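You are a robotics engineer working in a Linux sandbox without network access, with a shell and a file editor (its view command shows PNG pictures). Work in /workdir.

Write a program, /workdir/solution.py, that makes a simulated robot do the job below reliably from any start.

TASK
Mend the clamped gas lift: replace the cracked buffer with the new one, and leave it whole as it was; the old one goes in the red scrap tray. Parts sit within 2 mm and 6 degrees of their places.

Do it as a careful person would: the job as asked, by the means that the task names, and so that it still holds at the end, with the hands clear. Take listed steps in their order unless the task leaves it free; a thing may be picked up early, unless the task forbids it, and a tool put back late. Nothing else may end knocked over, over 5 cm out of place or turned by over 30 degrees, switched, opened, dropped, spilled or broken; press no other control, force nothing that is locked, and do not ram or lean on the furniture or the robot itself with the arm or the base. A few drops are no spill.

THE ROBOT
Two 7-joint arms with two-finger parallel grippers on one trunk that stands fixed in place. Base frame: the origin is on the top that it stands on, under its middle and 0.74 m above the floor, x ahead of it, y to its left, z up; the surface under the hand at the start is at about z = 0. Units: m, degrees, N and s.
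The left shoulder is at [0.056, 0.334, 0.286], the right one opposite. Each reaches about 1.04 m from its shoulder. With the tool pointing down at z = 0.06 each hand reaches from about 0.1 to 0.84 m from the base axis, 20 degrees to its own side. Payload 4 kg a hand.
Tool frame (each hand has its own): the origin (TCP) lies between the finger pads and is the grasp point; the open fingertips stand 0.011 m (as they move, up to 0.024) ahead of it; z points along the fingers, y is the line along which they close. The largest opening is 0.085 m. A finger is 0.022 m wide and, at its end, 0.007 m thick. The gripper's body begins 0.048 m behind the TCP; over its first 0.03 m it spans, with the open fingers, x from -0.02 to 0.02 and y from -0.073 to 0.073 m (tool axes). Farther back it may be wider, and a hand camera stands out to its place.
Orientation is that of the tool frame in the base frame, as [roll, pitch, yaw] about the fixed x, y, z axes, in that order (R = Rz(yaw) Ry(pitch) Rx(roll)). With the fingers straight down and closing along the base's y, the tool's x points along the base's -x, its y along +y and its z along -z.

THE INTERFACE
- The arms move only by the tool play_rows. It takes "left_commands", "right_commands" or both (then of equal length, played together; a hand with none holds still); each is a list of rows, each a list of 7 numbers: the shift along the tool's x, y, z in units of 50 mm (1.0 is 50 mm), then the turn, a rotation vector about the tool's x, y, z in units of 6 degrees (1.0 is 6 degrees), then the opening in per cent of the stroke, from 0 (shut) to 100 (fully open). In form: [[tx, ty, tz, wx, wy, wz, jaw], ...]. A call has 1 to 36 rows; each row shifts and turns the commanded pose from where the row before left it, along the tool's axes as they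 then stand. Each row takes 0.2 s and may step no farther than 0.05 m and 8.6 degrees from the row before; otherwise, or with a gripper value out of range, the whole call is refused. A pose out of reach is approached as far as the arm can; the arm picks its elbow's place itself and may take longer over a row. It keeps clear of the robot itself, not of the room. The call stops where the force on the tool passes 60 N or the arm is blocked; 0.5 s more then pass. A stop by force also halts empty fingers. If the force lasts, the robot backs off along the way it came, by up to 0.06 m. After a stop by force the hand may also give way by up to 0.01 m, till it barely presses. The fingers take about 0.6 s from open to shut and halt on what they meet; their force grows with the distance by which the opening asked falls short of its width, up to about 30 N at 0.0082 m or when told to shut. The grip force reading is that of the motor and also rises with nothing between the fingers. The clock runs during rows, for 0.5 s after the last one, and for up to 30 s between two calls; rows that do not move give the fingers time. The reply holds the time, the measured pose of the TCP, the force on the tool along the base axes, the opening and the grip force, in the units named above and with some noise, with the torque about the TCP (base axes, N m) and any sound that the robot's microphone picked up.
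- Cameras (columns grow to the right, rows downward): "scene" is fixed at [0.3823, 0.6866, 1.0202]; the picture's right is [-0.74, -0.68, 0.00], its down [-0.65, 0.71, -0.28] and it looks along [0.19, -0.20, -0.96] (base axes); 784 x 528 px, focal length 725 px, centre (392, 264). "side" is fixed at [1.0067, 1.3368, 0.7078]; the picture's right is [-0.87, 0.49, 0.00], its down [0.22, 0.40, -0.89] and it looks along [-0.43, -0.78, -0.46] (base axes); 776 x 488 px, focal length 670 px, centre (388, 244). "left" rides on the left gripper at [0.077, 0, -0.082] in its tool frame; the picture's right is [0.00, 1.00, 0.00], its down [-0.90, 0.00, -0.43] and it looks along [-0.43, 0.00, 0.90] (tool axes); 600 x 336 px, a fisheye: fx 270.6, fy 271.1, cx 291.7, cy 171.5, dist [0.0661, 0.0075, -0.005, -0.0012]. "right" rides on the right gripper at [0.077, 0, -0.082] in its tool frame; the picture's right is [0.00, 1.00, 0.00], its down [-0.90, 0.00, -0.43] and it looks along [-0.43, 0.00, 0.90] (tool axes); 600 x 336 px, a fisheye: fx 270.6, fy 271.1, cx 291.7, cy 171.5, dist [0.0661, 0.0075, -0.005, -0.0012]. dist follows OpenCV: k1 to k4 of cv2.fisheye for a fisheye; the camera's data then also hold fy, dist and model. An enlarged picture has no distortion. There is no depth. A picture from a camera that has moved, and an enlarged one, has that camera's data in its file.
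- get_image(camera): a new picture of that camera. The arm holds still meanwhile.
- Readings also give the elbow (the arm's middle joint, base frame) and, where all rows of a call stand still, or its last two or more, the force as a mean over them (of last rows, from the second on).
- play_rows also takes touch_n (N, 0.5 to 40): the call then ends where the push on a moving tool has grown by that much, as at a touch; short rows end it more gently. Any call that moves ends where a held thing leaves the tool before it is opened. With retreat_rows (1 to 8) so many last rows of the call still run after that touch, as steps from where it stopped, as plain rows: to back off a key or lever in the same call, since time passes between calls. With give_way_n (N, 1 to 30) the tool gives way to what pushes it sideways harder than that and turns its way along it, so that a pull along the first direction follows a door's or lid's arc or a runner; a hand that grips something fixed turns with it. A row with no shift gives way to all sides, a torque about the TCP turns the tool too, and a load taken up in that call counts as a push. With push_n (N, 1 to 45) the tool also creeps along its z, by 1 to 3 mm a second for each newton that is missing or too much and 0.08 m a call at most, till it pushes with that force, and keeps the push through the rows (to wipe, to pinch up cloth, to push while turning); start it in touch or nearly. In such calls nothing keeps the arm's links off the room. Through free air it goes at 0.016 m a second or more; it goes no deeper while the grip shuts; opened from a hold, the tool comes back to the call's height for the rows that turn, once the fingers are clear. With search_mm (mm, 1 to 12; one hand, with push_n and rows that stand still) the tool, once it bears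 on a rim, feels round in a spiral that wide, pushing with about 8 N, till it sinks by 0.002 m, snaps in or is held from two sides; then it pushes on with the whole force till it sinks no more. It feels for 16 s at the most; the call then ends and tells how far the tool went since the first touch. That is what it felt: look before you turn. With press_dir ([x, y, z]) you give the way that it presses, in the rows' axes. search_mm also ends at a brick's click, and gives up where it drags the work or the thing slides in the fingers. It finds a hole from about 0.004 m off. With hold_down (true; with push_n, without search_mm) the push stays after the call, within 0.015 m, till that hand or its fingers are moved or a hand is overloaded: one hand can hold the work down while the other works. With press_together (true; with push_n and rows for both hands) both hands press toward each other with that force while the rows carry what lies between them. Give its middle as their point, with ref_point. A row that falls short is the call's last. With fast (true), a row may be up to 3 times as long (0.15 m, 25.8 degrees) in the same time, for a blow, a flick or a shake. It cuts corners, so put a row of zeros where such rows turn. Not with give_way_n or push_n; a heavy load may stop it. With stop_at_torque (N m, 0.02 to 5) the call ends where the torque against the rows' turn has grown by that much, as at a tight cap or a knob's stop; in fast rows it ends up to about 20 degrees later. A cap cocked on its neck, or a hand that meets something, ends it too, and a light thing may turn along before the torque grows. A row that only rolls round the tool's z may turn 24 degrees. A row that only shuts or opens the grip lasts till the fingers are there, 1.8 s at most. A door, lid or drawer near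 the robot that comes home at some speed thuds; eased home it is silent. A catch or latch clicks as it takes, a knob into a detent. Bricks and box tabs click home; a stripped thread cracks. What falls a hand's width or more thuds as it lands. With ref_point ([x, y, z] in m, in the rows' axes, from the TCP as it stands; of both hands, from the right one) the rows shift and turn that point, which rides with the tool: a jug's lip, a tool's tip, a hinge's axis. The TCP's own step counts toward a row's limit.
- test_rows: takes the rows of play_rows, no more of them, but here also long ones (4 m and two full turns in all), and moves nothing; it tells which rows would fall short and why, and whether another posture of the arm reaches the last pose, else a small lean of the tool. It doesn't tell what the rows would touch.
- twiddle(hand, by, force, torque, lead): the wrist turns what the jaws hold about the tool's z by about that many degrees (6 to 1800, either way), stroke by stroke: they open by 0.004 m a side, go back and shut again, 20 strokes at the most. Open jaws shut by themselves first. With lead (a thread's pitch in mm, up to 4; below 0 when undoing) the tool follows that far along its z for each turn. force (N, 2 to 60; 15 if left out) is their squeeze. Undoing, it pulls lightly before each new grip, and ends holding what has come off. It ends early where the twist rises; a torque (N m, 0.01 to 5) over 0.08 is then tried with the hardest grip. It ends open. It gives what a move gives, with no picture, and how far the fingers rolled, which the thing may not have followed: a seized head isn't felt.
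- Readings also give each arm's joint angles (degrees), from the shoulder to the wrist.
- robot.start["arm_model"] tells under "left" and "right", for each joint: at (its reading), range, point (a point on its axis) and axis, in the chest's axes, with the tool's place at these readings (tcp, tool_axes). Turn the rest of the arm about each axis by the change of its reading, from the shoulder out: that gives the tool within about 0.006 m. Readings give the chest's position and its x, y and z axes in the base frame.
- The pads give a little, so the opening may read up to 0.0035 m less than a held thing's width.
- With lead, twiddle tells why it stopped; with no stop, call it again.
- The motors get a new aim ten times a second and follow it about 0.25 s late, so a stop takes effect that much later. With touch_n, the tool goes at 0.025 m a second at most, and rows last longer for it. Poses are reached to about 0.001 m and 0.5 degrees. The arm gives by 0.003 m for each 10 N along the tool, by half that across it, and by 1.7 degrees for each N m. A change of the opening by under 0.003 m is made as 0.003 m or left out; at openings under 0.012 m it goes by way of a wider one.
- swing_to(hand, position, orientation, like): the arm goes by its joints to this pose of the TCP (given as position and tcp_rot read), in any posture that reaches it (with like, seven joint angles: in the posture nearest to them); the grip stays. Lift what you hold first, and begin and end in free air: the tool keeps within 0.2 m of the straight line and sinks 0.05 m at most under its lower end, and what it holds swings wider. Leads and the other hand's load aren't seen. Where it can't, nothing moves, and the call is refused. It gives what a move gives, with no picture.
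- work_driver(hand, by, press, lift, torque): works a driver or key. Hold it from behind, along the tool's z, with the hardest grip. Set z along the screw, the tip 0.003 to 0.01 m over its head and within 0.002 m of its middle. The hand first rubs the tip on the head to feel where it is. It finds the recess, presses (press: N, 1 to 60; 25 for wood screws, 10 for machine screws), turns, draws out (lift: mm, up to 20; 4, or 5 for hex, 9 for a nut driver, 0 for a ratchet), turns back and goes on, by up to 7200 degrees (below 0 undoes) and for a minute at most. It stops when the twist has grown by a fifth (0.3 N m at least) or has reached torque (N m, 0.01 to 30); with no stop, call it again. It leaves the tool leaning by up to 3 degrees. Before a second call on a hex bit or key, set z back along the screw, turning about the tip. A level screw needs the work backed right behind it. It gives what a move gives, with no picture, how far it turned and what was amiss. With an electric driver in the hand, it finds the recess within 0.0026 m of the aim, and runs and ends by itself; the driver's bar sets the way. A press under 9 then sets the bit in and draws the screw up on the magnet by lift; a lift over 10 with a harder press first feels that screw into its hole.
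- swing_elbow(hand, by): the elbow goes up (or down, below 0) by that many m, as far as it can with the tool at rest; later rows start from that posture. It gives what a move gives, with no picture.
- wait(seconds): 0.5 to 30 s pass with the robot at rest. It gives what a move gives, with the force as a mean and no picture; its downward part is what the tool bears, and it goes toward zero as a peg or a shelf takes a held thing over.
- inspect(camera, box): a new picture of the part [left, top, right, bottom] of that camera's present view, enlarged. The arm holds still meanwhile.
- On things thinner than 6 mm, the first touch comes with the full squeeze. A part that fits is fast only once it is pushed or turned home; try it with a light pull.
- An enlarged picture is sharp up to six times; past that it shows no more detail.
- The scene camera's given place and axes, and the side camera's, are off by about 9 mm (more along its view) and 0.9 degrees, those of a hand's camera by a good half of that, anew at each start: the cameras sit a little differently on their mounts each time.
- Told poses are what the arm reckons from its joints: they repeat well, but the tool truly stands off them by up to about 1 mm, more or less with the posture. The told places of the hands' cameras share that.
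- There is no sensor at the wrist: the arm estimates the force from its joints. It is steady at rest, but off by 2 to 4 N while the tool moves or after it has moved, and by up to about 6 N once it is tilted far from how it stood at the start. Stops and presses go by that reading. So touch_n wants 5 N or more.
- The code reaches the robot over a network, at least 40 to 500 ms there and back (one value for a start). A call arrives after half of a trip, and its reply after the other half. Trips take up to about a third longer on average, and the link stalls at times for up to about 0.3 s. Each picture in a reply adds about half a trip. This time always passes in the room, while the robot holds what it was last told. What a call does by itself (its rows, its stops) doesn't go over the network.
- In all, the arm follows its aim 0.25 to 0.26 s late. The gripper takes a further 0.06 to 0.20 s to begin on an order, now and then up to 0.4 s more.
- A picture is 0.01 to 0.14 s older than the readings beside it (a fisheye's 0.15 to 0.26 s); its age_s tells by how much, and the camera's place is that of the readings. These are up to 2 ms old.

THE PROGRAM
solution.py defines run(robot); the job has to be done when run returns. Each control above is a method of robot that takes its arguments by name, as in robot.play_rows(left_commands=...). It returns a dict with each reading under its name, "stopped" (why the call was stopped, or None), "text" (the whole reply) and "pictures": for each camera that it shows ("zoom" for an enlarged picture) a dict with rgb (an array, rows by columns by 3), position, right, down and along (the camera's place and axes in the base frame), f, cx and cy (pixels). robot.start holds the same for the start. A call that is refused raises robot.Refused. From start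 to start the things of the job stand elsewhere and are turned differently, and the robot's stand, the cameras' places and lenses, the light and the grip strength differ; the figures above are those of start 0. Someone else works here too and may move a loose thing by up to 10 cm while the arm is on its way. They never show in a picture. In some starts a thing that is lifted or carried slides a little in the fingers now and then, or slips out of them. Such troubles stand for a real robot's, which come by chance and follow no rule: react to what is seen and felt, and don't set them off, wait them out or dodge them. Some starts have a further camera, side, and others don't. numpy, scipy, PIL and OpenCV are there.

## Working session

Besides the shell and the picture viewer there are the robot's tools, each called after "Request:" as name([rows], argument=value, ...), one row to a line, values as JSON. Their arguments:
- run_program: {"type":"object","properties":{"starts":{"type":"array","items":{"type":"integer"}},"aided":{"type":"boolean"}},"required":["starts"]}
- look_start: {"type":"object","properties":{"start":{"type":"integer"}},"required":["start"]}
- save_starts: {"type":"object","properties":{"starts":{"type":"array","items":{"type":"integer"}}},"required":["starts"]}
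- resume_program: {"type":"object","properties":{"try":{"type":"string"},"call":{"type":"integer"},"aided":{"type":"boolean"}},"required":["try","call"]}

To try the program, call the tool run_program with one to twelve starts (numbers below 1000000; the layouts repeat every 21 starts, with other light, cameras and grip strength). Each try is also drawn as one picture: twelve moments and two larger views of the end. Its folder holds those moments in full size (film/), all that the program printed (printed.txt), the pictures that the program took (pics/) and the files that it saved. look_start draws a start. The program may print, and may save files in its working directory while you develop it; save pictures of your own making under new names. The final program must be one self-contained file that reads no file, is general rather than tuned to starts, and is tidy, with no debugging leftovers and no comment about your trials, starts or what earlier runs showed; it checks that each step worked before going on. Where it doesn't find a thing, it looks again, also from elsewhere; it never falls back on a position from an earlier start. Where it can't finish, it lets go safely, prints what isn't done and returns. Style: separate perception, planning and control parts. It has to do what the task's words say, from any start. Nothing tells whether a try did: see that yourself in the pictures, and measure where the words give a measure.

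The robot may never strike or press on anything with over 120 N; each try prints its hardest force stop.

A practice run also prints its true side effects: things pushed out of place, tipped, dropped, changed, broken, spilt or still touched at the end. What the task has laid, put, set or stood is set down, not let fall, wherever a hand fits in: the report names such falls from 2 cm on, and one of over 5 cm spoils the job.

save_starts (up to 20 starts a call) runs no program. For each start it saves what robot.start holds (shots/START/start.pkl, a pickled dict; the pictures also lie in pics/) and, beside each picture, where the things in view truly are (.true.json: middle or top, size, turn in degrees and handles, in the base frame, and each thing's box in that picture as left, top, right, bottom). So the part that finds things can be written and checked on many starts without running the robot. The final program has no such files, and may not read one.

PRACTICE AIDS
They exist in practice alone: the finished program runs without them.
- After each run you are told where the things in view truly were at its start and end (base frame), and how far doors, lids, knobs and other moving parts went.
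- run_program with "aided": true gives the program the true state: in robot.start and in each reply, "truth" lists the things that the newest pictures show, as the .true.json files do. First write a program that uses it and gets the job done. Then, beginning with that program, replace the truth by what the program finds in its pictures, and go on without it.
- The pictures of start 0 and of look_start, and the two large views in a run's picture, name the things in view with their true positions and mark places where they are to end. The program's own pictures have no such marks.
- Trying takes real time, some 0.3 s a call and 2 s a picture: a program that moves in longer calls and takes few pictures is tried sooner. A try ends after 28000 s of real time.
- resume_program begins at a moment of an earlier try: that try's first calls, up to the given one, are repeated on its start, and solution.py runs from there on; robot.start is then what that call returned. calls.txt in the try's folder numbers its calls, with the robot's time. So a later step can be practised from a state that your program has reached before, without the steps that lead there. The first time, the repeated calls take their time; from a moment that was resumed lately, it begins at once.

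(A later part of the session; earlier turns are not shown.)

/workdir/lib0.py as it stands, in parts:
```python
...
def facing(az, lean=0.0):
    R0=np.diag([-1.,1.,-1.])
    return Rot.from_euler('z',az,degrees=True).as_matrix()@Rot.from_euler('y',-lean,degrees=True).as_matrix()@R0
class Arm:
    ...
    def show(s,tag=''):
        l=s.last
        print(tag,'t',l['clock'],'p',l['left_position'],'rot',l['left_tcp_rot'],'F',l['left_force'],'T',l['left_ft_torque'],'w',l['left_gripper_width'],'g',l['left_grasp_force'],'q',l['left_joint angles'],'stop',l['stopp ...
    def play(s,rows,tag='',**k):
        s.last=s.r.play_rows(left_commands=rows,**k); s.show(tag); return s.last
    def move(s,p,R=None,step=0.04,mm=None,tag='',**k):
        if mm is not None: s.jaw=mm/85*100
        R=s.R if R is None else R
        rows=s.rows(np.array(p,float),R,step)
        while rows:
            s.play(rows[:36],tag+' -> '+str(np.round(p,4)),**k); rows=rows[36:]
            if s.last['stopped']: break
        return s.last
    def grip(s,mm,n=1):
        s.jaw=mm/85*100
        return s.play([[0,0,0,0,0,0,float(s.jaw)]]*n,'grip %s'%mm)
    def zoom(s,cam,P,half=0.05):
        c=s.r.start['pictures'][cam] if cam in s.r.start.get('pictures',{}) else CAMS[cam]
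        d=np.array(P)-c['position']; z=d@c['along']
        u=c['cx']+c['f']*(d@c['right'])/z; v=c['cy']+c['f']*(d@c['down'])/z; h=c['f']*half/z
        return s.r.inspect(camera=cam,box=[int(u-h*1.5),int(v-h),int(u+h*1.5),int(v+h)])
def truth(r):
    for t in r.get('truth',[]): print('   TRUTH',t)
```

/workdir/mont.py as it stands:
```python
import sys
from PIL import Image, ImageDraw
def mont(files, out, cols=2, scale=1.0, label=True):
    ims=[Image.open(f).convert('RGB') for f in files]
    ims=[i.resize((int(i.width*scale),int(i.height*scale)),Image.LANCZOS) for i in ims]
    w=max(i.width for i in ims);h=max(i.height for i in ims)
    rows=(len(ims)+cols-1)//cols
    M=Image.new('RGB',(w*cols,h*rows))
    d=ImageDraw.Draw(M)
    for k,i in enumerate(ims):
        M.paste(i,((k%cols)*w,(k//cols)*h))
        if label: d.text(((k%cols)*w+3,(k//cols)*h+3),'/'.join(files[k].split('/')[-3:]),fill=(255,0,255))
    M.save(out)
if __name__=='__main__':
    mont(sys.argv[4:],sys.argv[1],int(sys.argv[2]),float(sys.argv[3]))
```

View /workdir/tmp/a.png

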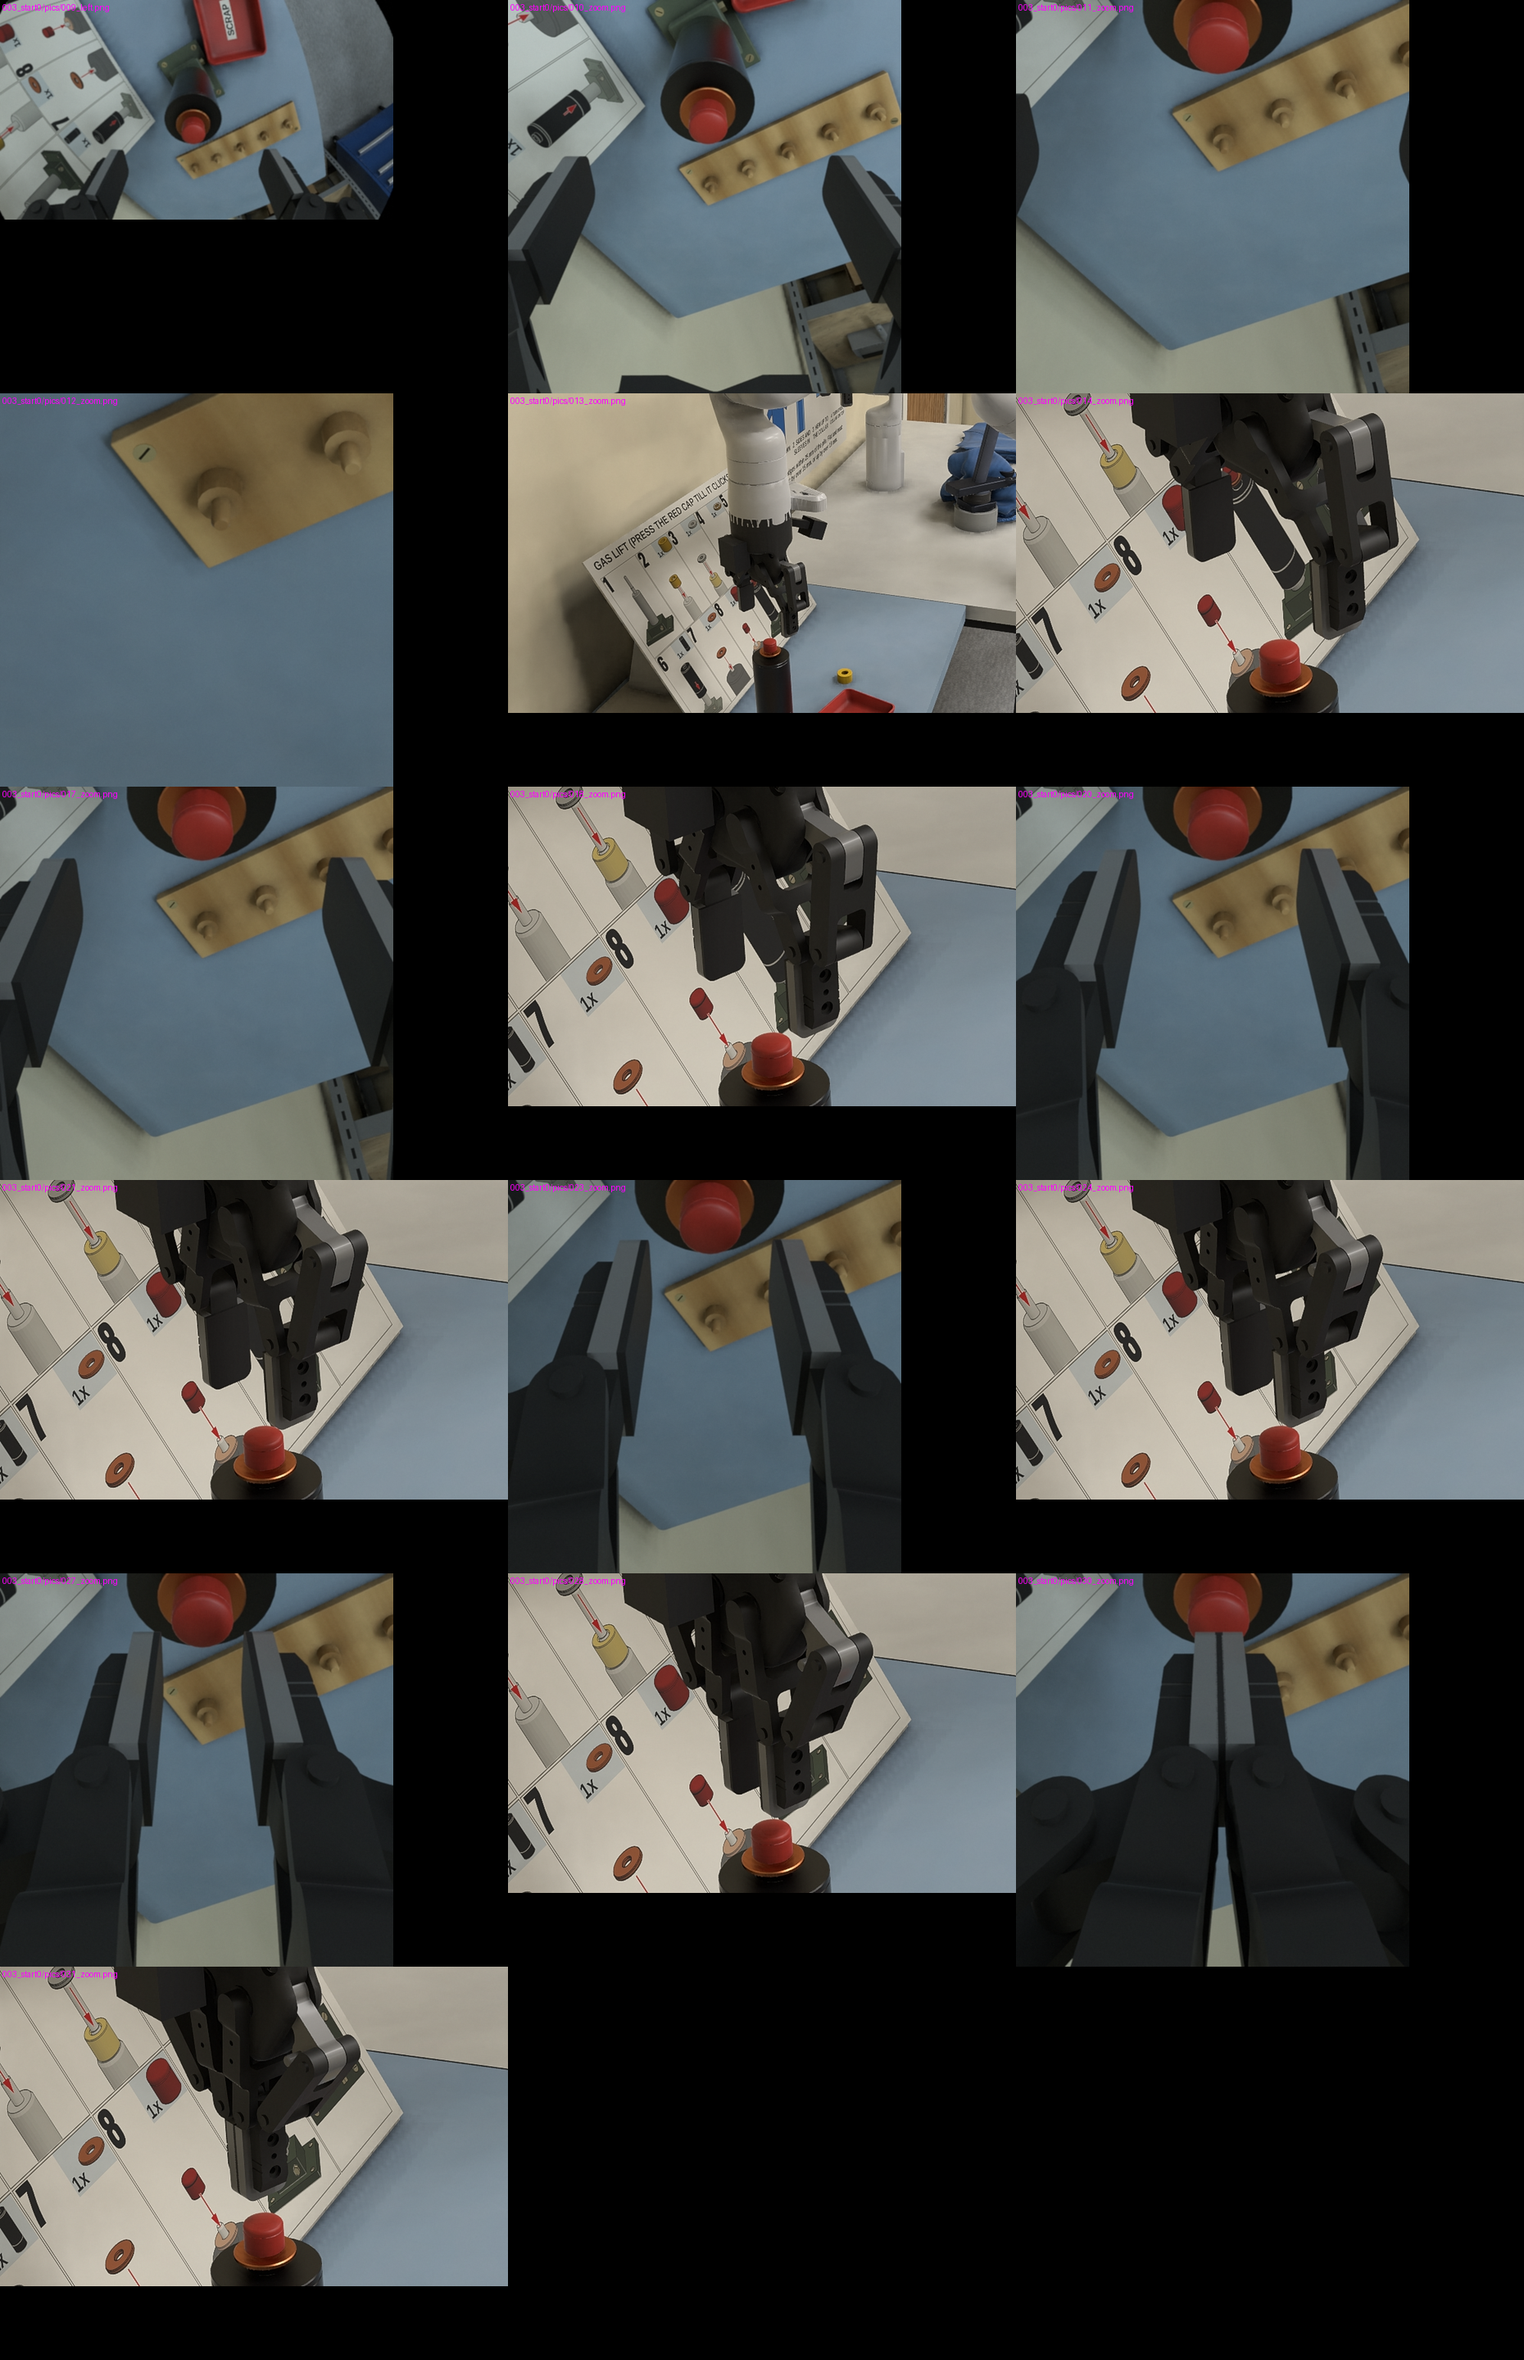

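```bash
cd /workdir; sed -i "s/if not x.startswith(('left_','right_','chest','clock'))/if not x.startswith(('left_','right_','chest','clock','left joints'))/" lib0.py
cat > exp.py <<'EOF'
def run(robot):
    a=Arm(robot)
    L=np.array([0.708,0.508])
    R=facing(0)
    a.move([0.62,0.485,0.25],R,mm=30)
    a.move([*L,0.21],R)
    for i in range(2):
        a.last=robot.wait(seconds=0.5); a.show('wait')
    j=float(a.jaw)
    for i in range(2): a.play([[0,0,0,0,0,0,j]],'zero')
    for d in (0.3,0.3,0.3,0.3,-0.3,-0.3,-0.3,-0.3,2,-2): a.play([[d/50,0,0,0,0,0,j]],'dx %s'%d)
    for d in (0.3,0.3,0.3,-0.3,-0.3,-0.3,2,-2): a.play([[0,d/50,0,0,0,0,j]],'dy %s'%d)
    for d in (0.3,0.3,0.3,-0.3,-0.3,-0.3,2,-2): a.play([[0,0,d/50,0,0,0,j]],'dz %s'%d)
    a.move([0.52,0.45,0.21],R,mm=25)
    a.move([0.52,0.45,0.035],R)
    a.play([[0,0,0,0,0,0,float(a.jaw)]]*2,'still')
    a.move([0.52,0.45,0.015],R,step=0.002,touch_n=6)
    a.play([[0,0,0,0,0,0,float(a.jaw)]]*2,'still')
    for d in (1,1,1,-1,-1,-1,-1,-1,-1): a.play([[0,0,d/50,0,0,0,float(a.jaw)]]+[[0,0,0,0,0,0,float(a.jaw)]]*2,'dz %s'%d)
    a.move([0.52,0.45,0.21],R,mm=32)
    a.move([*L,0.21],R)
    a.move([*L,0.182],R,step=0.01)
    a.zoom('side',[*L,0.17],0.05)
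    a.grip(0)
    robot.inspect(camera='left',box=[242,180,342,280])
    for i in range(10): a.play([[0,0,-2/50,0,0,0,0]],'pull')
    a.move([*L,0.22],R,step=0.01)
    a.zoom('side',[*L,0.17],0.05)
    r=robot.inspect(camera='left',box=[242,180,342,280]); truth(r)
    r=robot.inspect(camera='left',box=[242,130,342,230])
EOF
cat lib0.py exp.py > solution.py
```

```text
(no output)
```

Request:
run_program(starts=[0], aided=true)

```text
start 0: the program ran to its end; ended at 72 s after 66 calls; force stops 0; side effects: gl clip is still touched; picture: runs/004_start0/film.png
truly, at the start (base frame, m): new buffer middle [0.555, 0.419, 0.008], turned 96.0 degrees; outer sleeve middle [0.708, 0.508, 0.094], turned -135.0 degrees; copper washer middle [0.708, 0.508, 0.153], turned -135.0 degrees; retaining cap middle [0.708, 0.508, 0.163], turned -135.0 degrees; scrap tray top [0.606, 0.536, 0.004], turned -151.0 degrees
truly, at the end (base frame, m): new buffer middle [0.555, 0.419, 0.008], turned 96.0 degrees; outer sleeve middle [0.708, 0.508, 0.094], turned -135.0 degrees; copper washer middle [0.708, 0.508, 0.153], turned -135.0 degrees; retaining cap middle [0.707, 0.507, 0.219], turned -135.0 degrees; scrap tray top [0.606, 0.536, 0.004], turned -151.0 degrees; red scrap tray middle [0.606, 0.536, 0.013], turned -151.0 degrees; leaflet middle [0.712, 0.251, 0.133], turned -137.0 degrees
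, -0.1, 0.07] w 0.0181 g 29.5 q [-12.0, 58.5, 13.3, 34.2, -11.3, 88.2, -160.6] stop None pics [] []
pull t 65.0 p [0.7082, 0.5083, 0.1827] rot [-180.0, -0.2, -180.0] F [5.5, 5.2, -14.9] T [-0.15, -0.11, 0.09] w 0.0181 g 30.2 q [-12.0, 58.6, 13.3, 34.0, -11.3, 88.4, -160.6] stop None pics [] []
pull t 65.9 p [0.7083, 0.5083, 0.1826] rot [-179.9, -0.3, -179.9] F [6.7, 5.6, -17.0] T [-0.18, -0.13, 0.11] w 0.0181 g 30.1 q [-12.0, 58.7, 13.3, 33.7, -11.3, 88.6, -160.7] stop None pics [] []
pull t 66.8 p [0.7084, 0.5083, 0.1826] rot [-179.9, -0.4, -179.9] F [7.4, 5.8, -17.0] T [-0.14, -0.15, 0.1] w 0.0181 g 29.5 q [-12.1, 58.9, 13.4, 33.3, -11.3, 88.9, -160.7] stop None pics [] []
pull t 67.8 p [0.7084, 0.5083, 0.1827] rot [-179.9, -0.6, -179.9] F [7.9, 6.0, -17.2] T [-0.16, -0.16, 0.11] w 0.0181 g 29.7 q [-12.1, 59.1, 13.4, 32.9, -11.4, 89.3, -160.8] stop None pics [] []
pull t 68.7 p [0.7085, 0.5083, 0.1826] rot [-179.9, -0.7, -179.9] F [8.3, 6.0, -17.2] T [-0.15, -0.17, 0.11] w 0.0181 g 29.8 q [-12.1, 59.2, 13.4, 32.6, -11.4, 89.6, -160.8] stop None pics [] []
pull t 69.6 p [0.7086, 0.5084, 0.1827] rot [-179.8, -0.8, -180.0] F [8.9, 6.2, -17.1] T [-0.17, -0.18, 0.09] w 0.0181 g 29.5 q [-12.2, 59.4, 13.4, 32.2, -11.4, 89.9, -160.8] stop None pics [] []
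 -> [0.708 0.508 0.22 ] t 71.3 p [0.7072, 0.5065, 0.2395] rot [179.8, 1.0, 179.8] F [-0.1, 0.2, -2.6] T [0.02, -0.01, -0.03] w 0.0181 g 29.5 q [-12.5, 56.9, 13.6, 27.1, -11.5, 95.6, -161.2] stop None pics [] ['heard: pop']
   TRUTH {'name': 'new buffer', 'centre': [0.555, 0.419, 0.008], 'size': [0.024, 0.024, 0.015], 'yaw': 96.0, 'tilt': 0, 'foot_top_z': [0.0, 0.015]}
   TRUTH {'name': 'outer sleeve', 'centre': [0.708, 0.508, 0.094], 'size': [0.05, 0.05, 0.115], 'yaw': -135.0, 'tilt': 0, 'foot_top_z': [0.037, 0.152]}
   TRUTH {'name': 'copper washer', 'centre': [0.708, 0.508, 0.153], 'size': [0.028, 0.028, 0.002], 'yaw': -135.0, 'tilt': 0, 'foot_top_z': [0.152, 0.154]}
   TRUTH {'name': 'retaining cap', 'centre': [0.707, 0.507, 0.22], 'size': [0.018, 0.018, 0.014], 'yaw': -135.0, 'tilt': 3, 'foot_top_z': [0.212, 0.227]}
   TRUTH {'name': 'scrap tray', 'top': [0.606, 0.536, 0.004], 'size': [0.106, 0.076], 'yaw': -151.0}
   TRUTH {'name': 'red scrap tray', 'centre': [0.606, 0.536, 0.013], 'size': [0.12, 0.09, 0.025], 'yaw': -151.0, 'tilt': 0, 'foot_top_z': [0.0, 0.025]}
   TRUTH {'name': 'leaflet', 'centre': [0.712, 0.251, 0.133], 'size': [0.42, 0.193, 0.265], 'yaw': -137.0, 'tilt': 0, 'foot_top_z': [0.0, 0.265]}
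```

```bash
cd /workdir; D=$(ls -d runs/* | tail -1); echo $D; cat $D/printed.txt | sed 's/pics \[\] //; s/stop None//' ; python3 mont.py tmp/a.png 3 0.8 $(ls $D/pics/*.png | grep -v 000_)
```

```text
runs/004_start0
 -> [0.62  0.485 0.25 ] t 3.2 p [0.6196, 0.4857, 0.25] rot [179.9, 0.1, -180.0] F [1.2, 0.5, -1.8] T [-0.16, 0.09, -0.03] w 0.03 g 0.1 q [-22.7, 40.9, -15.4, 58.7, 10.2, 81.5, -170.6]  []
 -> [0.708 0.508 0.21 ] t 4.5 p [0.7073, 0.5082, 0.2091] rot [-179.8, -0.3, -180.0] F [-0.9, 1.2, -1.2] T [-0.29, -0.21, 0.07] w 0.03 g 0.1 q [-18.2, 59.2, -12.2, 28.6, 10.3, 93.1, -167.6]  []
wait t 5.8 p [0.7072, 0.508, 0.2106] rot [-179.9, -0.1, 180.0] F [-1.0, 1.7, -1.2] T [-0.29, -0.26, 0.07] w 0.03 g 0.1 q [-18.3, 58.8, -12.2, 29.1, 10.3, 92.7, -167.7]  []
wait t 7.0 p [0.7072, 0.508, 0.2105] rot [-179.9, -0.1, 180.0] F [-1.0, 1.6, -1.1] T [-0.29, -0.25, 0.06] w 0.03 g 0.0 q [-18.3, 58.9, -12.2, 29.1, 10.3, 92.7, -167.7]  []
zero t 8.7 p [0.7079, 0.5073, 0.209] rot [-179.9, -0.1, 180.0] F [-0.6, 1.5, -0.4] T [-0.27, -0.16, 0.14] w 0.03 g 0.1 q [-18.2, 59.0, -12.2, 29.1, 10.3, 92.6, -167.7]  []
zero t 9.6 p [0.7079, 0.5075, 0.2093] rot [-179.9, -0.1, 180.0] F [-0.5, 1.6, -0.4] T [-0.28, -0.16, 0.13] w 0.03 g 0.0 q [-18.2, 59.0, -12.2, 29.1, 10.3, 92.6, -167.7]  []
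dx 0.3 t 10.5 p [0.7079, 0.5075, 0.2093] rot [-179.9, -0.1, 180.0] F [-0.5, 1.6, -0.4] T [-0.27, -0.16, 0.14] w 0.03 g 0.0 q [-18.2, 59.0, -12.2, 29.1, 10.3, 92.6, -167.7]  []
dx 0.3 t 11.4 p [0.7079, 0.5075, 0.2093] rot [-179.9, -0.1, 180.0] F [-0.5, 1.6, -0.4] T [-0.27, -0.15, 0.14] w 0.03 g 0.0 q [-18.2, 59.0, -12.2, 29.1, 10.3, 92.6, -167.7]  []
dx 0.3 t 12.3 p [0.7073, 0.5067, 0.2092] rot [-179.9, -0.1, 180.0] F [-1.6, 1.3, -0.1] T [-0.19, -0.27, 0.11] w 0.03 g 0.0 q [-18.2, 58.7, -12.2, 29.6, 10.3, 92.3, -167.8]  []
dx 0.3 t 13.3 p [0.7072, 0.5067, 0.2093] rot [-179.9, -0.1, 180.0] F [-1.6, 1.3, -0.2] T [-0.18, -0.25, 0.1] w 0.03 g 0.0 q [-18.2, 58.7, -12.2, 29.6, 10.3, 92.3, -167.8]  []
dx -0.3 t 14.2 p [0.7071, 0.5067, 0.2092] rot [-179.9, -0.1, 180.0] F [-1.7, 1.3, -0.2] T [-0.18, -0.27, 0.11] w 0.03 g 0.0 q [-18.2, 58.7, -12.2, 29.6, 10.3, 92.3, -167.8]  []
dx -0.3 t 15.1 p [0.7072, 0.5067, 0.2092] rot [-179.9, -0.1, 180.0] F [-1.7, 1.2, -0.2] T [-0.18, -0.26, 0.11] w 0.03 g 0.0 q [-18.2, 58.7, -12.2, 29.6, 10.3, 92.3, -167.8]  []
dx -0.3 t 16.1 p [0.708, 0.5073, 0.2089] rot [-179.9, -0.1, 180.0] F [-1.0, 0.9, -0.5] T [-0.17, -0.26, 0.13] w 0.03 g 0.1 q [-18.2, 59.0, -12.2, 29.1, 10.3, 92.6, -167.7]  []
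dx -0.3 t 17.0 p [0.708, 0.5073, 0.2091] rot [-179.9, -0.1, 180.0] F [-1.0, 1.0, -0.5] T [-0.18, -0.26, 0.13] w 0.03 g 0.1 q [-18.2, 59.0, -12.2, 29.1, 10.3, 92.6, -167.7]  []
dx 2 t 17.9 p [0.7065, 0.5075, 0.2093] rot [-179.9, -0.1, 180.0] F [-0.9, -0.3, -1.5] T [0.05, -0.21, 0.18] w 0.03 g 0.1 q [-18.3, 58.6, -12.2, 29.9, 10.3, 92.2, -167.8]  []
dx -2 t 18.8 p [0.7079, 0.5071, 0.2092] rot [-179.9, -0.1, 180.0] F [-1.2, -0.5, -2.3] T [-0.02, -0.2, 0.15] w 0.03 g 0.1 q [-18.2, 59.0, -12.1, 29.0, 10.3, 92.7, -167.7]  []
dy 0.3 t 19.7 p [0.7079, 0.5072, 0.2094] rot [-179.9, -0.1, 180.0] F [-1.3, -0.5, -2.4] T [-0.02, -0.2, 0.16] w 0.03 g 0.1 q [-18.2, 59.0, -12.1, 29.1, 10.3, 92.6, -167.7]  []
dy 0.3 t 20.6 p [0.7079, 0.5072, 0.2093] rot [-179.9, -0.1, 180.0] F [-1.2, -0.5, -2.3] T [-0.02, -0.19, 0.15] w 0.03 g 0.0 q [-18.2, 59.0, -12.1, 29.1, 10.3, 92.6, -167.7]  []
dy 0.3 t 21.6 p [0.7079, 0.5072, 0.2093] rot [-179.9, -0.1, 180.0] F [-1.3, -0.4, -2.3] T [-0.01, -0.2, 0.16] w 0.03 g 0.0 q [-18.2, 59.0, -12.1, 29.1, 10.3, 92.6, -167.7]  []
dy -0.3 t 22.5 p [0.7079, 0.5073, 0.2093] rot [-179.9, -0.1, 180.0] F [-1.3, -0.5, -2.3] T [-0.02, -0.2, 0.16] w 0.03 g 0.1 q [-18.2, 59.0, -12.1, 29.1, 10.3, 92.6, -167.7]  []
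dy -0.3 t 23.4 p [0.7079, 0.5072, 0.2093] rot [-179.9, -0.1, 180.0] F [-1.4, -0.5, -2.3] T [-0.02, -0.21, 0.15] w 0.03 g 0.0 q [-18.2, 59.0, -12.1, 29.1, 10.3, 92.6, -167.7]  []
dy -0.3 t 24.3 p [0.7079, 0.5072, 0.2093] rot [-179.9, -0.1, 180.0] F [-1.4, -0.5, -2.3] T [-0.01, -0.21, 0.16] w 0.03 g 0.0 q [-18.2, 59.0, -12.1, 29.1, 10.3, 92.6, -167.7]  []
dy 2 t 25.2 p [0.7078, 0.5088, 0.2091] rot [-179.9, -0.1, 180.0] F [-1.0, -1.6, -1.3] T [0.21, -0.22, 0.11] w 0.03 g 0.0 q [-18.3, 59.1, -12.1, 28.8, 10.3, 92.8, -167.5]  []
dy -2 t 26.1 p [0.7079, 0.5072, 0.2094] rot [-179.9, -0.1, 180.0] F [-0.9, -1.1, -2.1] T [0.16, -0.12, 0.09] w 0.03 g 0.0 q [-18.2, 58.9, -12.1, 29.1, 10.3, 92.6, -167.7]  []
dz 0.3 t 27.1 p [0.7078, 0.5074, 0.2093] rot [-179.9, -0.1, 180.0] F [-0.9, -1.0, -2.1] T [0.14, -0.13, 0.09] w 0.03 g 0.0 q [-18.2, 58.9, -12.1, 29.1, 10.3, 92.6, -167.7]  []
dz 0.3 t 28.0 p [0.7078, 0.5074, 0.2093] rot [-179.9, -0.1, 180.0] F [-0.9, -1.1, -2.2] T [0.15, -0.13, 0.1] w 0.03 g 0.2 q [-18.2, 58.9, -12.1, 29.1, 10.3, 92.6, -167.7]  []
dz 0.3 t 28.9 p [0.7077, 0.5073, 0.208] rot [-179.9, -0.1, 180.0] F [-0.9, -1.5, -2.2] T [0.19, -0.14, 0.12] w 0.03 g 0.2 q [-18.2, 58.9, -12.1, 29.3, 10.3, 92.4, -167.7]  []
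dz -0.3 t 29.9 p [0.7077, 0.5073, 0.2081] rot [-179.9, -0.1, 180.0] F [-0.9, -1.5, -2.1] T [0.19, -0.13, 0.11] w 0.03 g 0.0 q [-18.2, 58.9, -12.1, 29.3, 10.3, 92.4, -167.7]  []
dz -0.3 t 30.7 p [0.7078, 0.5075, 0.2093] rot [-179.9, -0.1, 180.0] F [-1.3, -1.1, -1.7] T [0.15, -0.22, 0.09] w 0.03 g 0.0 q [-18.2, 58.9, -12.1, 29.1, 10.2, 92.6, -167.7]  []
dz -0.3 t 31.7 p [0.7078, 0.5075, 0.2092] rot [-179.9, -0.1, 180.0] F [-1.3, -1.1, -1.8] T [0.15, -0.21, 0.08] w 0.03 g 0.1 q [-18.2, 58.9, -12.1, 29.1, 10.2, 92.6, -167.7]  []
dz 2 t 32.6 p [0.708, 0.5076, 0.2076] rot [-179.9, -0.1, 180.0] F [-0.2, -0.7, -2.1] T [0.08, -0.06, 0.12] w 0.03 g 0.1 q [-18.2, 59.0, -12.1, 29.4, 10.2, 92.3, -167.7]  []
dz -2 t 33.5 p [0.7079, 0.5073, 0.2096] rot [-179.9, -0.1, 180.0] F [-0.8, -0.6, -2.1] T [0.07, -0.18, 0.03] w 0.03 g 0.1 q [-18.2, 58.9, -12.0, 29.0, 10.2, 92.7, -167.7]  []
 -> [0.52 0.45 0.21] t 35.5 p [0.5191, 0.45, 0.2103] rot [-179.9, 0.0, -179.9] F [-2.1, -0.3, -1.8] T [0.16, -0.27, -0.03] w 0.0253 g 0.1 q [-19.7, 27.7, -7.4, 88.9, 3.7, 63.7, -168.5]  []
 -> [0.52  0.45  0.035] t 37.2 p [0.5212, 0.45, 0.0337] rot [179.8, 0.0, -180.0] F [-2.4, -0.3, -1.6] T [0.03, -0.28, 0.08] w 0.0253 g 0.1 q [-10.2, 42.9, 6.8, 100.1, -7.3, 37.4, -158.9]  []
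still t 38.3 p [0.5211, 0.4498, 0.0342] rot [179.8, 0.0, -180.0] F [-2.4, -0.2, -1.6] T [0.03, -0.27, 0.07] w 0.0253 g 0.1 q [-10.3, 42.8, 6.7, 100.2, -7.3, 37.3, -158.9]  []
 -> [0.52  0.45  0.015] t 40.5 p [0.521, 0.4496, 0.0238] rot [179.9, 0.0, 179.9] F [-0.4, 2.4, 1.3] T [-0.45, -0.01, 0.08] w 0.0253 g 0.0 q [-10.3, 44.0, 6.7, 100.4, -7.7, 36.0, -158.6] stop stopped in row 7 (left hand): the force on the tool changed by as much as was asked; the commanded pose now lies on the row's line, as far along as the tool got ["stopped in row 7 (left hand): the force on the tool changed by as much as was asked; the commanded pose now lies on the row's line, as far along as the tool got"]
still t 41.6 p [0.5211, 0.4495, 0.0238] rot [179.8, 0.0, 179.9] F [-0.3, 2.2, 0.9] T [-0.44, -0.02, 0.08] w 0.0253 g 0.1 q [-10.3, 44.0, 6.7, 100.5, -7.7, 35.9, -158.6]  []
dz 1 t 42.9 p [0.5211, 0.4496, 0.0237] rot [179.9, 0.0, 179.9] F [-0.8, 2.2, 3.2] T [-0.47, 0.0, 0.08] w 0.0253 g 0.4 q [-10.3, 44.0, 6.7, 100.4, -7.7, 36.0, -158.5]  []
dz 1 t 44.3 p [0.5211, 0.4496, 0.0237] rot [179.9, 0.0, 179.9] F [-1.3, 2.1, 5.3] T [-0.49, 0.03, 0.08] w 0.0253 g 0.2 q [-10.4, 44.0, 6.6, 100.4, -7.8, 36.0, -158.5]  []
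dz 1 t 45.6 p [0.5211, 0.4496, 0.0237] rot [179.9, 0.0, 179.9] F [-2.0, 1.9, 7.3] T [-0.51, 0.04, 0.07] w 0.0253 g 0.0 q [-10.4, 44.0, 6.7, 100.4, -7.8, 36.0, -158.5]  []
dz -1 t 46.9 p [0.5211, 0.4496, 0.0237] rot [179.9, 0.0, 179.9] F [-1.3, 2.0, 5.3] T [-0.49, 0.03, 0.08] w 0.0253 g 0.4 q [-10.4, 44.0, 6.7, 100.4, -7.8, 36.0, -158.4]  []
dz -1 t 48.2 p [0.5211, 0.4496, 0.0237] rot [179.9, 0.0, 179.9] F [-0.7, 2.1, 3.5] T [-0.48, 0.01, 0.09] w 0.0253 g 0.1 q [-10.3, 44.0, 6.7, 100.4, -7.8, 36.0, -158.4]  []
dz -1 t 49.5 p [0.521, 0.4495, 0.0238] rot [179.9, 0.0, 179.9] F [-0.2, 2.0, 0.9] T [-0.43, -0.01, 0.08] w 0.0253 g 0.3 q [-10.2, 44.0, 6.8, 100.4, -7.8, 36.0, -158.5]  []
dz -1 t 50.8 p [0.5208, 0.4496, 0.0248] rot [179.8, 0.0, -180.0] F [0.5, 1.7, 0.3] T [-0.36, 0.08, 0.05] w 0.0253 g 0.0 q [-10.2, 43.9, 6.8, 100.5, -7.8, 36.1, -158.5]  []
dz -1 t 52.1 p [0.521, 0.4499, 0.0258] rot [179.8, 0.0, -180.0] F [0.7, 0.9, -1.1] T [-0.24, 0.13, 0.0] w 0.0253 g 0.0 q [-10.2, 43.7, 6.8, 100.4, -7.8, 36.2, -158.5]  []
dz -1 t 53.5 p [0.5208, 0.4498, 0.0267] rot [179.8, 0.0, -180.0] F [0.2, 0.5, -1.1] T [-0.19, 0.05, -0.02] w 0.0253 g 0.0 q [-10.2, 43.6, 6.9, 100.4, -7.8, 36.3, -158.5]  []
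 -> [0.52 0.45 0.21] t 55.3 p [0.5196, 0.4507, 0.2106] rot [-179.9, 0.0, -180.0] F [0.3, 0.0, -2.8] T [-0.05, 0.03, -0.11] w 0.0319 g 0.0 q [-8.7, 27.3, 9.4, 89.3, -5.0, 63.8, -160.7]  []
 -> [0.708 0.508 0.21 ] t 57.2 p [0.7079, 0.5088, 0.2091] rot [-179.9, -0.2, 180.0] F [-1.4, -0.5, -1.6] T [-0.14, -0.31, -0.03] w 0.0325 g 0.0 q [-12.6, 58.5, 13.2, 29.3, -11.3, 93.0, -161.0]  []
 -> [0.708 0.508 0.182] t 58.5 p [0.709, 0.5064, 0.1825] rot [-179.9, 0.0, -180.0] F [0.3, 1.6, -2.3] T [-0.34, 0.08, 0.12] w 0.0319 g 0.1 q [-11.9, 58.4, 13.2, 34.4, -11.4, 87.9, -160.6]  []
grip 0 t 60.0 p [0.7081, 0.5083, 0.1827] rot [-180.0, 0.0, -180.0] F [0.9, 3.8, -2.2] T [-0.21, 0.02, 0.08] w 0.0181 g 29.6 q [-12.0, 58.3, 13.3, 34.7, -11.3, 87.7, -160.5]  []
pull t 61.3 p [0.7081, 0.5083, 0.1827] rot [-180.0, 0.0, -180.0] F [1.8, 4.4, -5.1] T [-0.19, -0.02, 0.07] w 0.0181 g 30.1 q [-11.9, 58.3, 13.3, 34.7, -11.3, 87.8, -160.5]  []
pull t 62.2 p [0.7081, 0.5083, 0.1827] rot [-180.0, -0.1, -180.0] F [2.7, 4.6, -7.6] T [-0.17, -0.04, 0.06] w 0.0181 g 29.6 q [-12.0, 58.4, 13.3, 34.5, -11.3, 87.9, -160.6]  []
pull t 63.1 p [0.7081, 0.5083, 0.1827] rot [-180.0, -0.1, -180.0] F [3.5, 4.8, -10.0] T [-0.19, -0.06, 0.07] w 0.0181 g 30.1 q [-12.0, 58.4, 13.3, 34.4, -11.3, 88.1, -160.6]  []
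pull t 64.1 p [0.7082, 0.5083, 0.1827] rot [-179.9, -0.2, -180.0] F [4.4, 5.1, -12.4] T [-0.18, -0.1, 0.07] w 0.0181 g 29.5 q [-12.0, 58.5, 13.3, 34.2, -11.3, 88.2, -160.6]  []
pull t 65.0 p [0.7082, 0.5083, 0.1827] rot [-180.0, -0.2, -180.0] F [5.5, 5.2, -14.9] T [-0.15, -0.11, 0.09] w 0.0181 g 30.2 q [-12.0, 58.6, 13.3, 34.0, -11.3, 88.4, -160.6]  []
pull t 65.9 p [0.7083, 0.5083, 0.1826] rot [-179.9, -0.3, -179.9] F [6.7, 5.6, -17.0] T [-0.18, -0.13, 0.11] w 0.0181 g 30.1 q [-12.0, 58.7, 13.3, 33.7, -11.3, 88.6, -160.7]  []
pull t 66.8 p [0.7084, 0.5083, 0.1826] rot [-179.9, -0.4, -179.9] F [7.4, 5.8, -17.0] T [-0.14, -0.15, 0.1] w 0.0181 g 29.5 q [-12.1, 58.9, 13.4, 33.3, -11.3, 88.9, -160.7]  []
pull t 67.8 p [0.7084, 0.5083, 0.1827] rot [-179.9, -0.6, -179.9] F [7.9, 6.0, -17.2] T [-0.16, -0.16, 0.11] w 0.0181 g 29.7 q [-12.1, 59.1, 13.4, 32.9, -11.4, 89.3, -160.8]  []
pull t 68.7 p [0.7085, 0.5083, 0.1826] rot [-179.9, -0.7, -179.9] F [8.3, 6.0, -17.2] T [-0.15, -0.17, 0.11] w 0.0181 g 29.8 q [-12.1, 59.2, 13.4, 32.6, -11.4, 89.6, -160.8]  []
pull t 69.6 p [0.7086, 0.5084, 0.1827] rot [-179.8, -0.8, -180.0] F [8.9, 6.2, -17.1] T [-0.17, -0.18, 0.09] w 0.0181 g 29.5 q [-12.2, 59.4, 13.4, 32.2, -11.4, 89.9, -160.8]  []
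 -> [0.708 0.508 0.22 ] t 71.3 p [0.7072, 0.5065, 0.2395] rot [179.8, 1.0, 179.8] F [-0.1, 0.2, -2.6] T [0.02, -0.01, -0.03] w 0.0181 g 29.5 q [-12.5, 56.9, 13.6, 27.1, -11.5, 95.6, -161.2]  ['heard: pop']
   TRUTH {'name': 'new buffer', 'centre': [0.555, 0.419, 0.008], 'size': [0.024, 0.024, 0.015], 'yaw': 96.0, 'tilt': 0, 'foot_top_z': [0.0, 0.015]}
   TRUTH {'name': 'outer sleeve', 'centre': [0.708, 0.508, 0.094], 'size': [0.05, 0.05, 0.115], 'yaw': -135.0, 'tilt': 0, 'foot_top_z': [0.037, 0.152]}
   TRUTH {'name': 'copper washer', 'centre': [0.708, 0.508, 0.153], 'size': [0.028, 0.028, 0.002], 'yaw': -135.0, 'tilt': 0, 'foot_top_z': [0.152, 0.154]}
   TRUTH {'name': 'retaining cap', 'centre': [0.707, 0.507, 0.22], 'size': [0.018, 0.018, 0.014], 'yaw': -135.0, 'tilt': 3, 'foot_top_z': [0.212, 0.227]}
   TRUTH {'name': 'scrap tray', 'top': [0.606, 0.536, 0.004], 'size': [0.106, 0.076], 'yaw': -151.0}
   TRUTH {'name': 'red scrap tray', 'centre': [0.606, 0.536, 0.013], 'size': [0.12, 0.09, 0.025], 'yaw': -151.0, 'tilt': 0, 'foot_top_z': [0.0, 0.025]}
   TRUTH {'name': 'leaflet', 'centre': [0.712, 0.251, 0.133], 'size': [0.42, 0.193, 0.265], 'yaw': -137.0, 'tilt': 0, 'foot_top_z': [0.0, 0.265]}
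```

View /workdir/tmp/a.png

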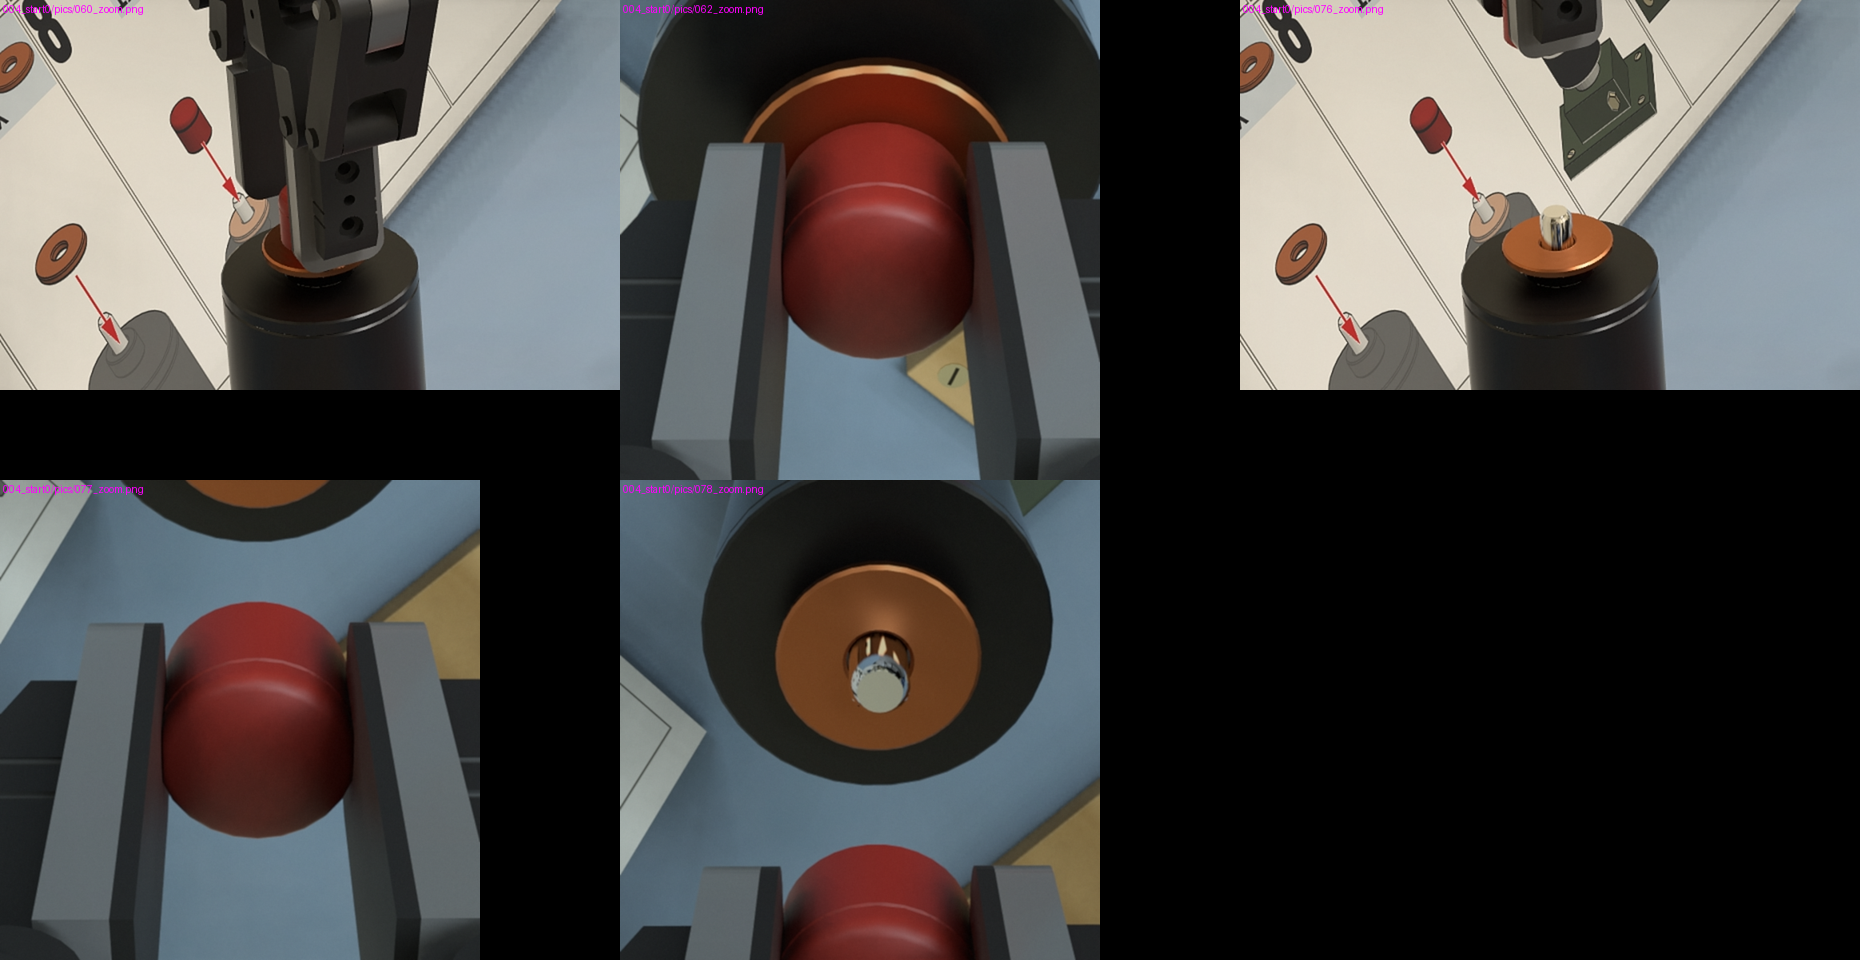

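```bash
cd /workdir; cat > lib0.py <<'EOF'
import numpy as np, time, pickle
from scipy.spatial.transform import Rotation as Rot
SIDE=None
def facing(az, lean=0.0):
    R0=np.diag([-1.,1.,-1.])
    return Rot.from_euler('z',az,degrees=True).as_matrix()@Rot.from_euler('y',-lean,degrees=True).as_matrix()@R0
class Arm:
    def __init__(s,robot,R=None,jaw=None):
        s.r=robot; s.last=robot.start; s.jaw=min(100,s.last['left_gripper_width']/0.085*100) if jaw is None else jaw
        s.cp=s.p; s.cR=s.R if R is None else R
    @property
    def p(s): return np.array(s.last['left_position'])
    @property
    def R(s): return Rot.from_euler('xyz',s.last['left_tcp_rot'],degrees=True).as_matrix()
    def rows(s,p,R,step=0.04,astep=7,p0=None,R0=None):
        p0=s.cp if p0 is None else p0; R0=s.cR if R0 is None else R0
        rv=Rot.from_matrix(R0.T@R).as_rotvec()
        n=int(max(1,np.ceil(np.linalg.norm(p-p0)/step),np.ceil(np.degrees(np.linalg.norm(rv))/astep)))
        out=[]
        for i in range(n):
            Ri=R0@Rot.from_rotvec(rv*i/n).as_matrix()
            out.append([*map(float,Ri.T@(p-p0)/n/0.05),*map(float,np.degrees(rv)/n/6),float(s.jaw)])
        return out
    def show(s,tag=''):
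        l=s.last
        print(tag,'e',np.round((s.p-s.cp)*1000,1),'p',l['left_position'],l['left_tcp_rot'],'F',l['left_force'],'w',l['left_gripper_width'],'g',l['left_grasp_force'],'q',np.round(l['left_joint angles']).astype(int), *[x[:110] for x in l['text'].split('\n') if not x.startswith(('left','right_','chest','clock'))])
    def play(s,rows,tag='',**k):
        s.last=s.r.play_rows(left_commands=rows,**k)
        if s.last['stopped']: s.cp=np.array([s.cp[0],s.cp[1],s.p[2]])
        s.show(tag); return s.last
    def move(s,p,R=None,step=0.04,mm=None,tag='',still=0,**k):
        if mm is not None: s.jaw=mm/85*100
        R=s.cR if R is None else R
        p=np.array(p,float)
        rows=s.rows(p,R,step)+[[0,0,0,0,0,0,float(s.jaw)]]*still
        s.cp,s.cR=p,R
        while rows:
            s.play(rows[:36],tag,**k); rows=rows[36:]
            if s.last['stopped']: break
        return s.last
    def z(s,z,**k): return s.move([s.cp[0],s.cp[1],z],**k)
    def trim(s,p,tol=0.0003,n=4):
        p=np.array(p,float)
        for i in range(n):
            e=p-s.p
            if np.abs(e).max()<tol: return
            up=p+[0,0,0.003]; s.cp=s.p
            rows=s.rows(up,s.cR)+s.rows(p,s.cR,p0=up); s.cp=p
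            s.play(rows,'  trim')
    def grip(s,mm,n=1):
        s.jaw=mm/85*100
        return s.play([[0,0,0,0,0,0,float(s.jaw)]]*n,'grip %s'%mm)
    def zoom(s,cam,P,half=0.05):
        c=SIDE
        d=np.array(P)-c['position']; z=d@c['along']
        u=c['cx']+c['f']*(d@c['right'])/z; v=c['cy']+c['f']*(d@c['down'])/z; h=c['f']*half/z
        return s.r.inspect(camera=cam,box=[int(u-h*1.5),int(v-h),int(u+h*1.5),int(v+h)])
    def hz(s,v=230,h=50): return s.r.inspect(camera='left',box=[292-h,v-h,292+h,v+h])
def truth(r,skip=('leaflet','scrap tray','red scrap tray')):
    for t in r.get('truth',[]):
        if t['name'] not in skip: print('   T',*t.values())
SIDE={'position': np.array([1.0067, 1.3368, 0.7078]), 'right': np.array([-0.8734,  0.4869,  0.    ]), 'down': np.array([ 0.2221,  0.3984, -0.8899]), 'along': np.array([-0.4333, -0.7773, -0.4561]), 'f': 670.4, 'cx': 388, 'cy': 244}
EOF
cat > exp.py <<'EOF'
def run(robot):
    a=Arm(robot)
    L=np.array([0.708,0.508])
    R=facing(0)
    a.move([0.62,0.485,0.25],R,mm=32)
    a.move([*L,0.21],R); a.trim([*L,0.21])
    a.z(0.182,step=0.004)
    a.grip(0)
    a.z(0.225,step=0.004)
    P=[0.42,0.40]
    a.move([*P,0.22]); a.z(0.04); a.z(0.015,step=0.003,touch_n=5); a.grip(32); a.z(0.06); truth(a.hz(200)); a.z(0.21)
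    # copper
    a.move([*L,0.21],R,mm=40); a.trim([*L,0.21])
    a.z(0.1745,step=0.004); a.grip(0); truth(a.hz()); a.z(0.21,step=0.004); truth(a.hz()); a.hz(170)
    P=[0.46,0.44]
    a.move([*P,0.22]); a.z(0.04); a.z(0.015,step=0.003,touch_n=5); a.grip(40); a.z(0.06); truth(a.hz(200))
    a.z(0.03);a.z(0.015,step=0.003,touch_n=5); a.z(a.p[2]+0.0015); a.grip(0); a.z(0.06); truth(a.hz()); 
    a.z(0.03);a.z(0.015,step=0.003,touch_n=5); a.grip(40); a.z(0.21)
    # sleeve
    R2=facing(0,25)
    a.move([*L,0.21],R2,mm=75); a.z(0.135,step=0.01); a.grip(0); a.zoom('side',[*L,0.15],0.1)
    a.z(0.15,step=0.005);a.z(0.28,step=0.01); truth(a.zoom('side',[*L,0.15],0.1)); a.hz(200,100)
    P=[0.50,0.33]
    a.move([*P,0.28]); a.z(0.11); a.z(0.085,step=0.003,touch_n=5); a.grip(75); a.z(0.21); truth(a.hz(180,100))
    a.move([*L,0.21],R,mm=40)
    truth(a.hz(170)); a.zoom('side',[*L,0.135],0.04)
    a.move([*(L-[0.06,0.016]),0.15],facing(15,45),mm=60); a.hz(220)
EOF
cat lib0.py exp.py > solution.py
cat > last.sh <<'EOF'
D=$(ls -d runs/* | tail -1); echo $D; cat $D/printed.txt ; python3 mont.py tmp/a.png ${1:-3} ${2:-0.7} $(ls $D/pics/*.png | grep -v 000_)
EOF
```

```text
(no output)
```

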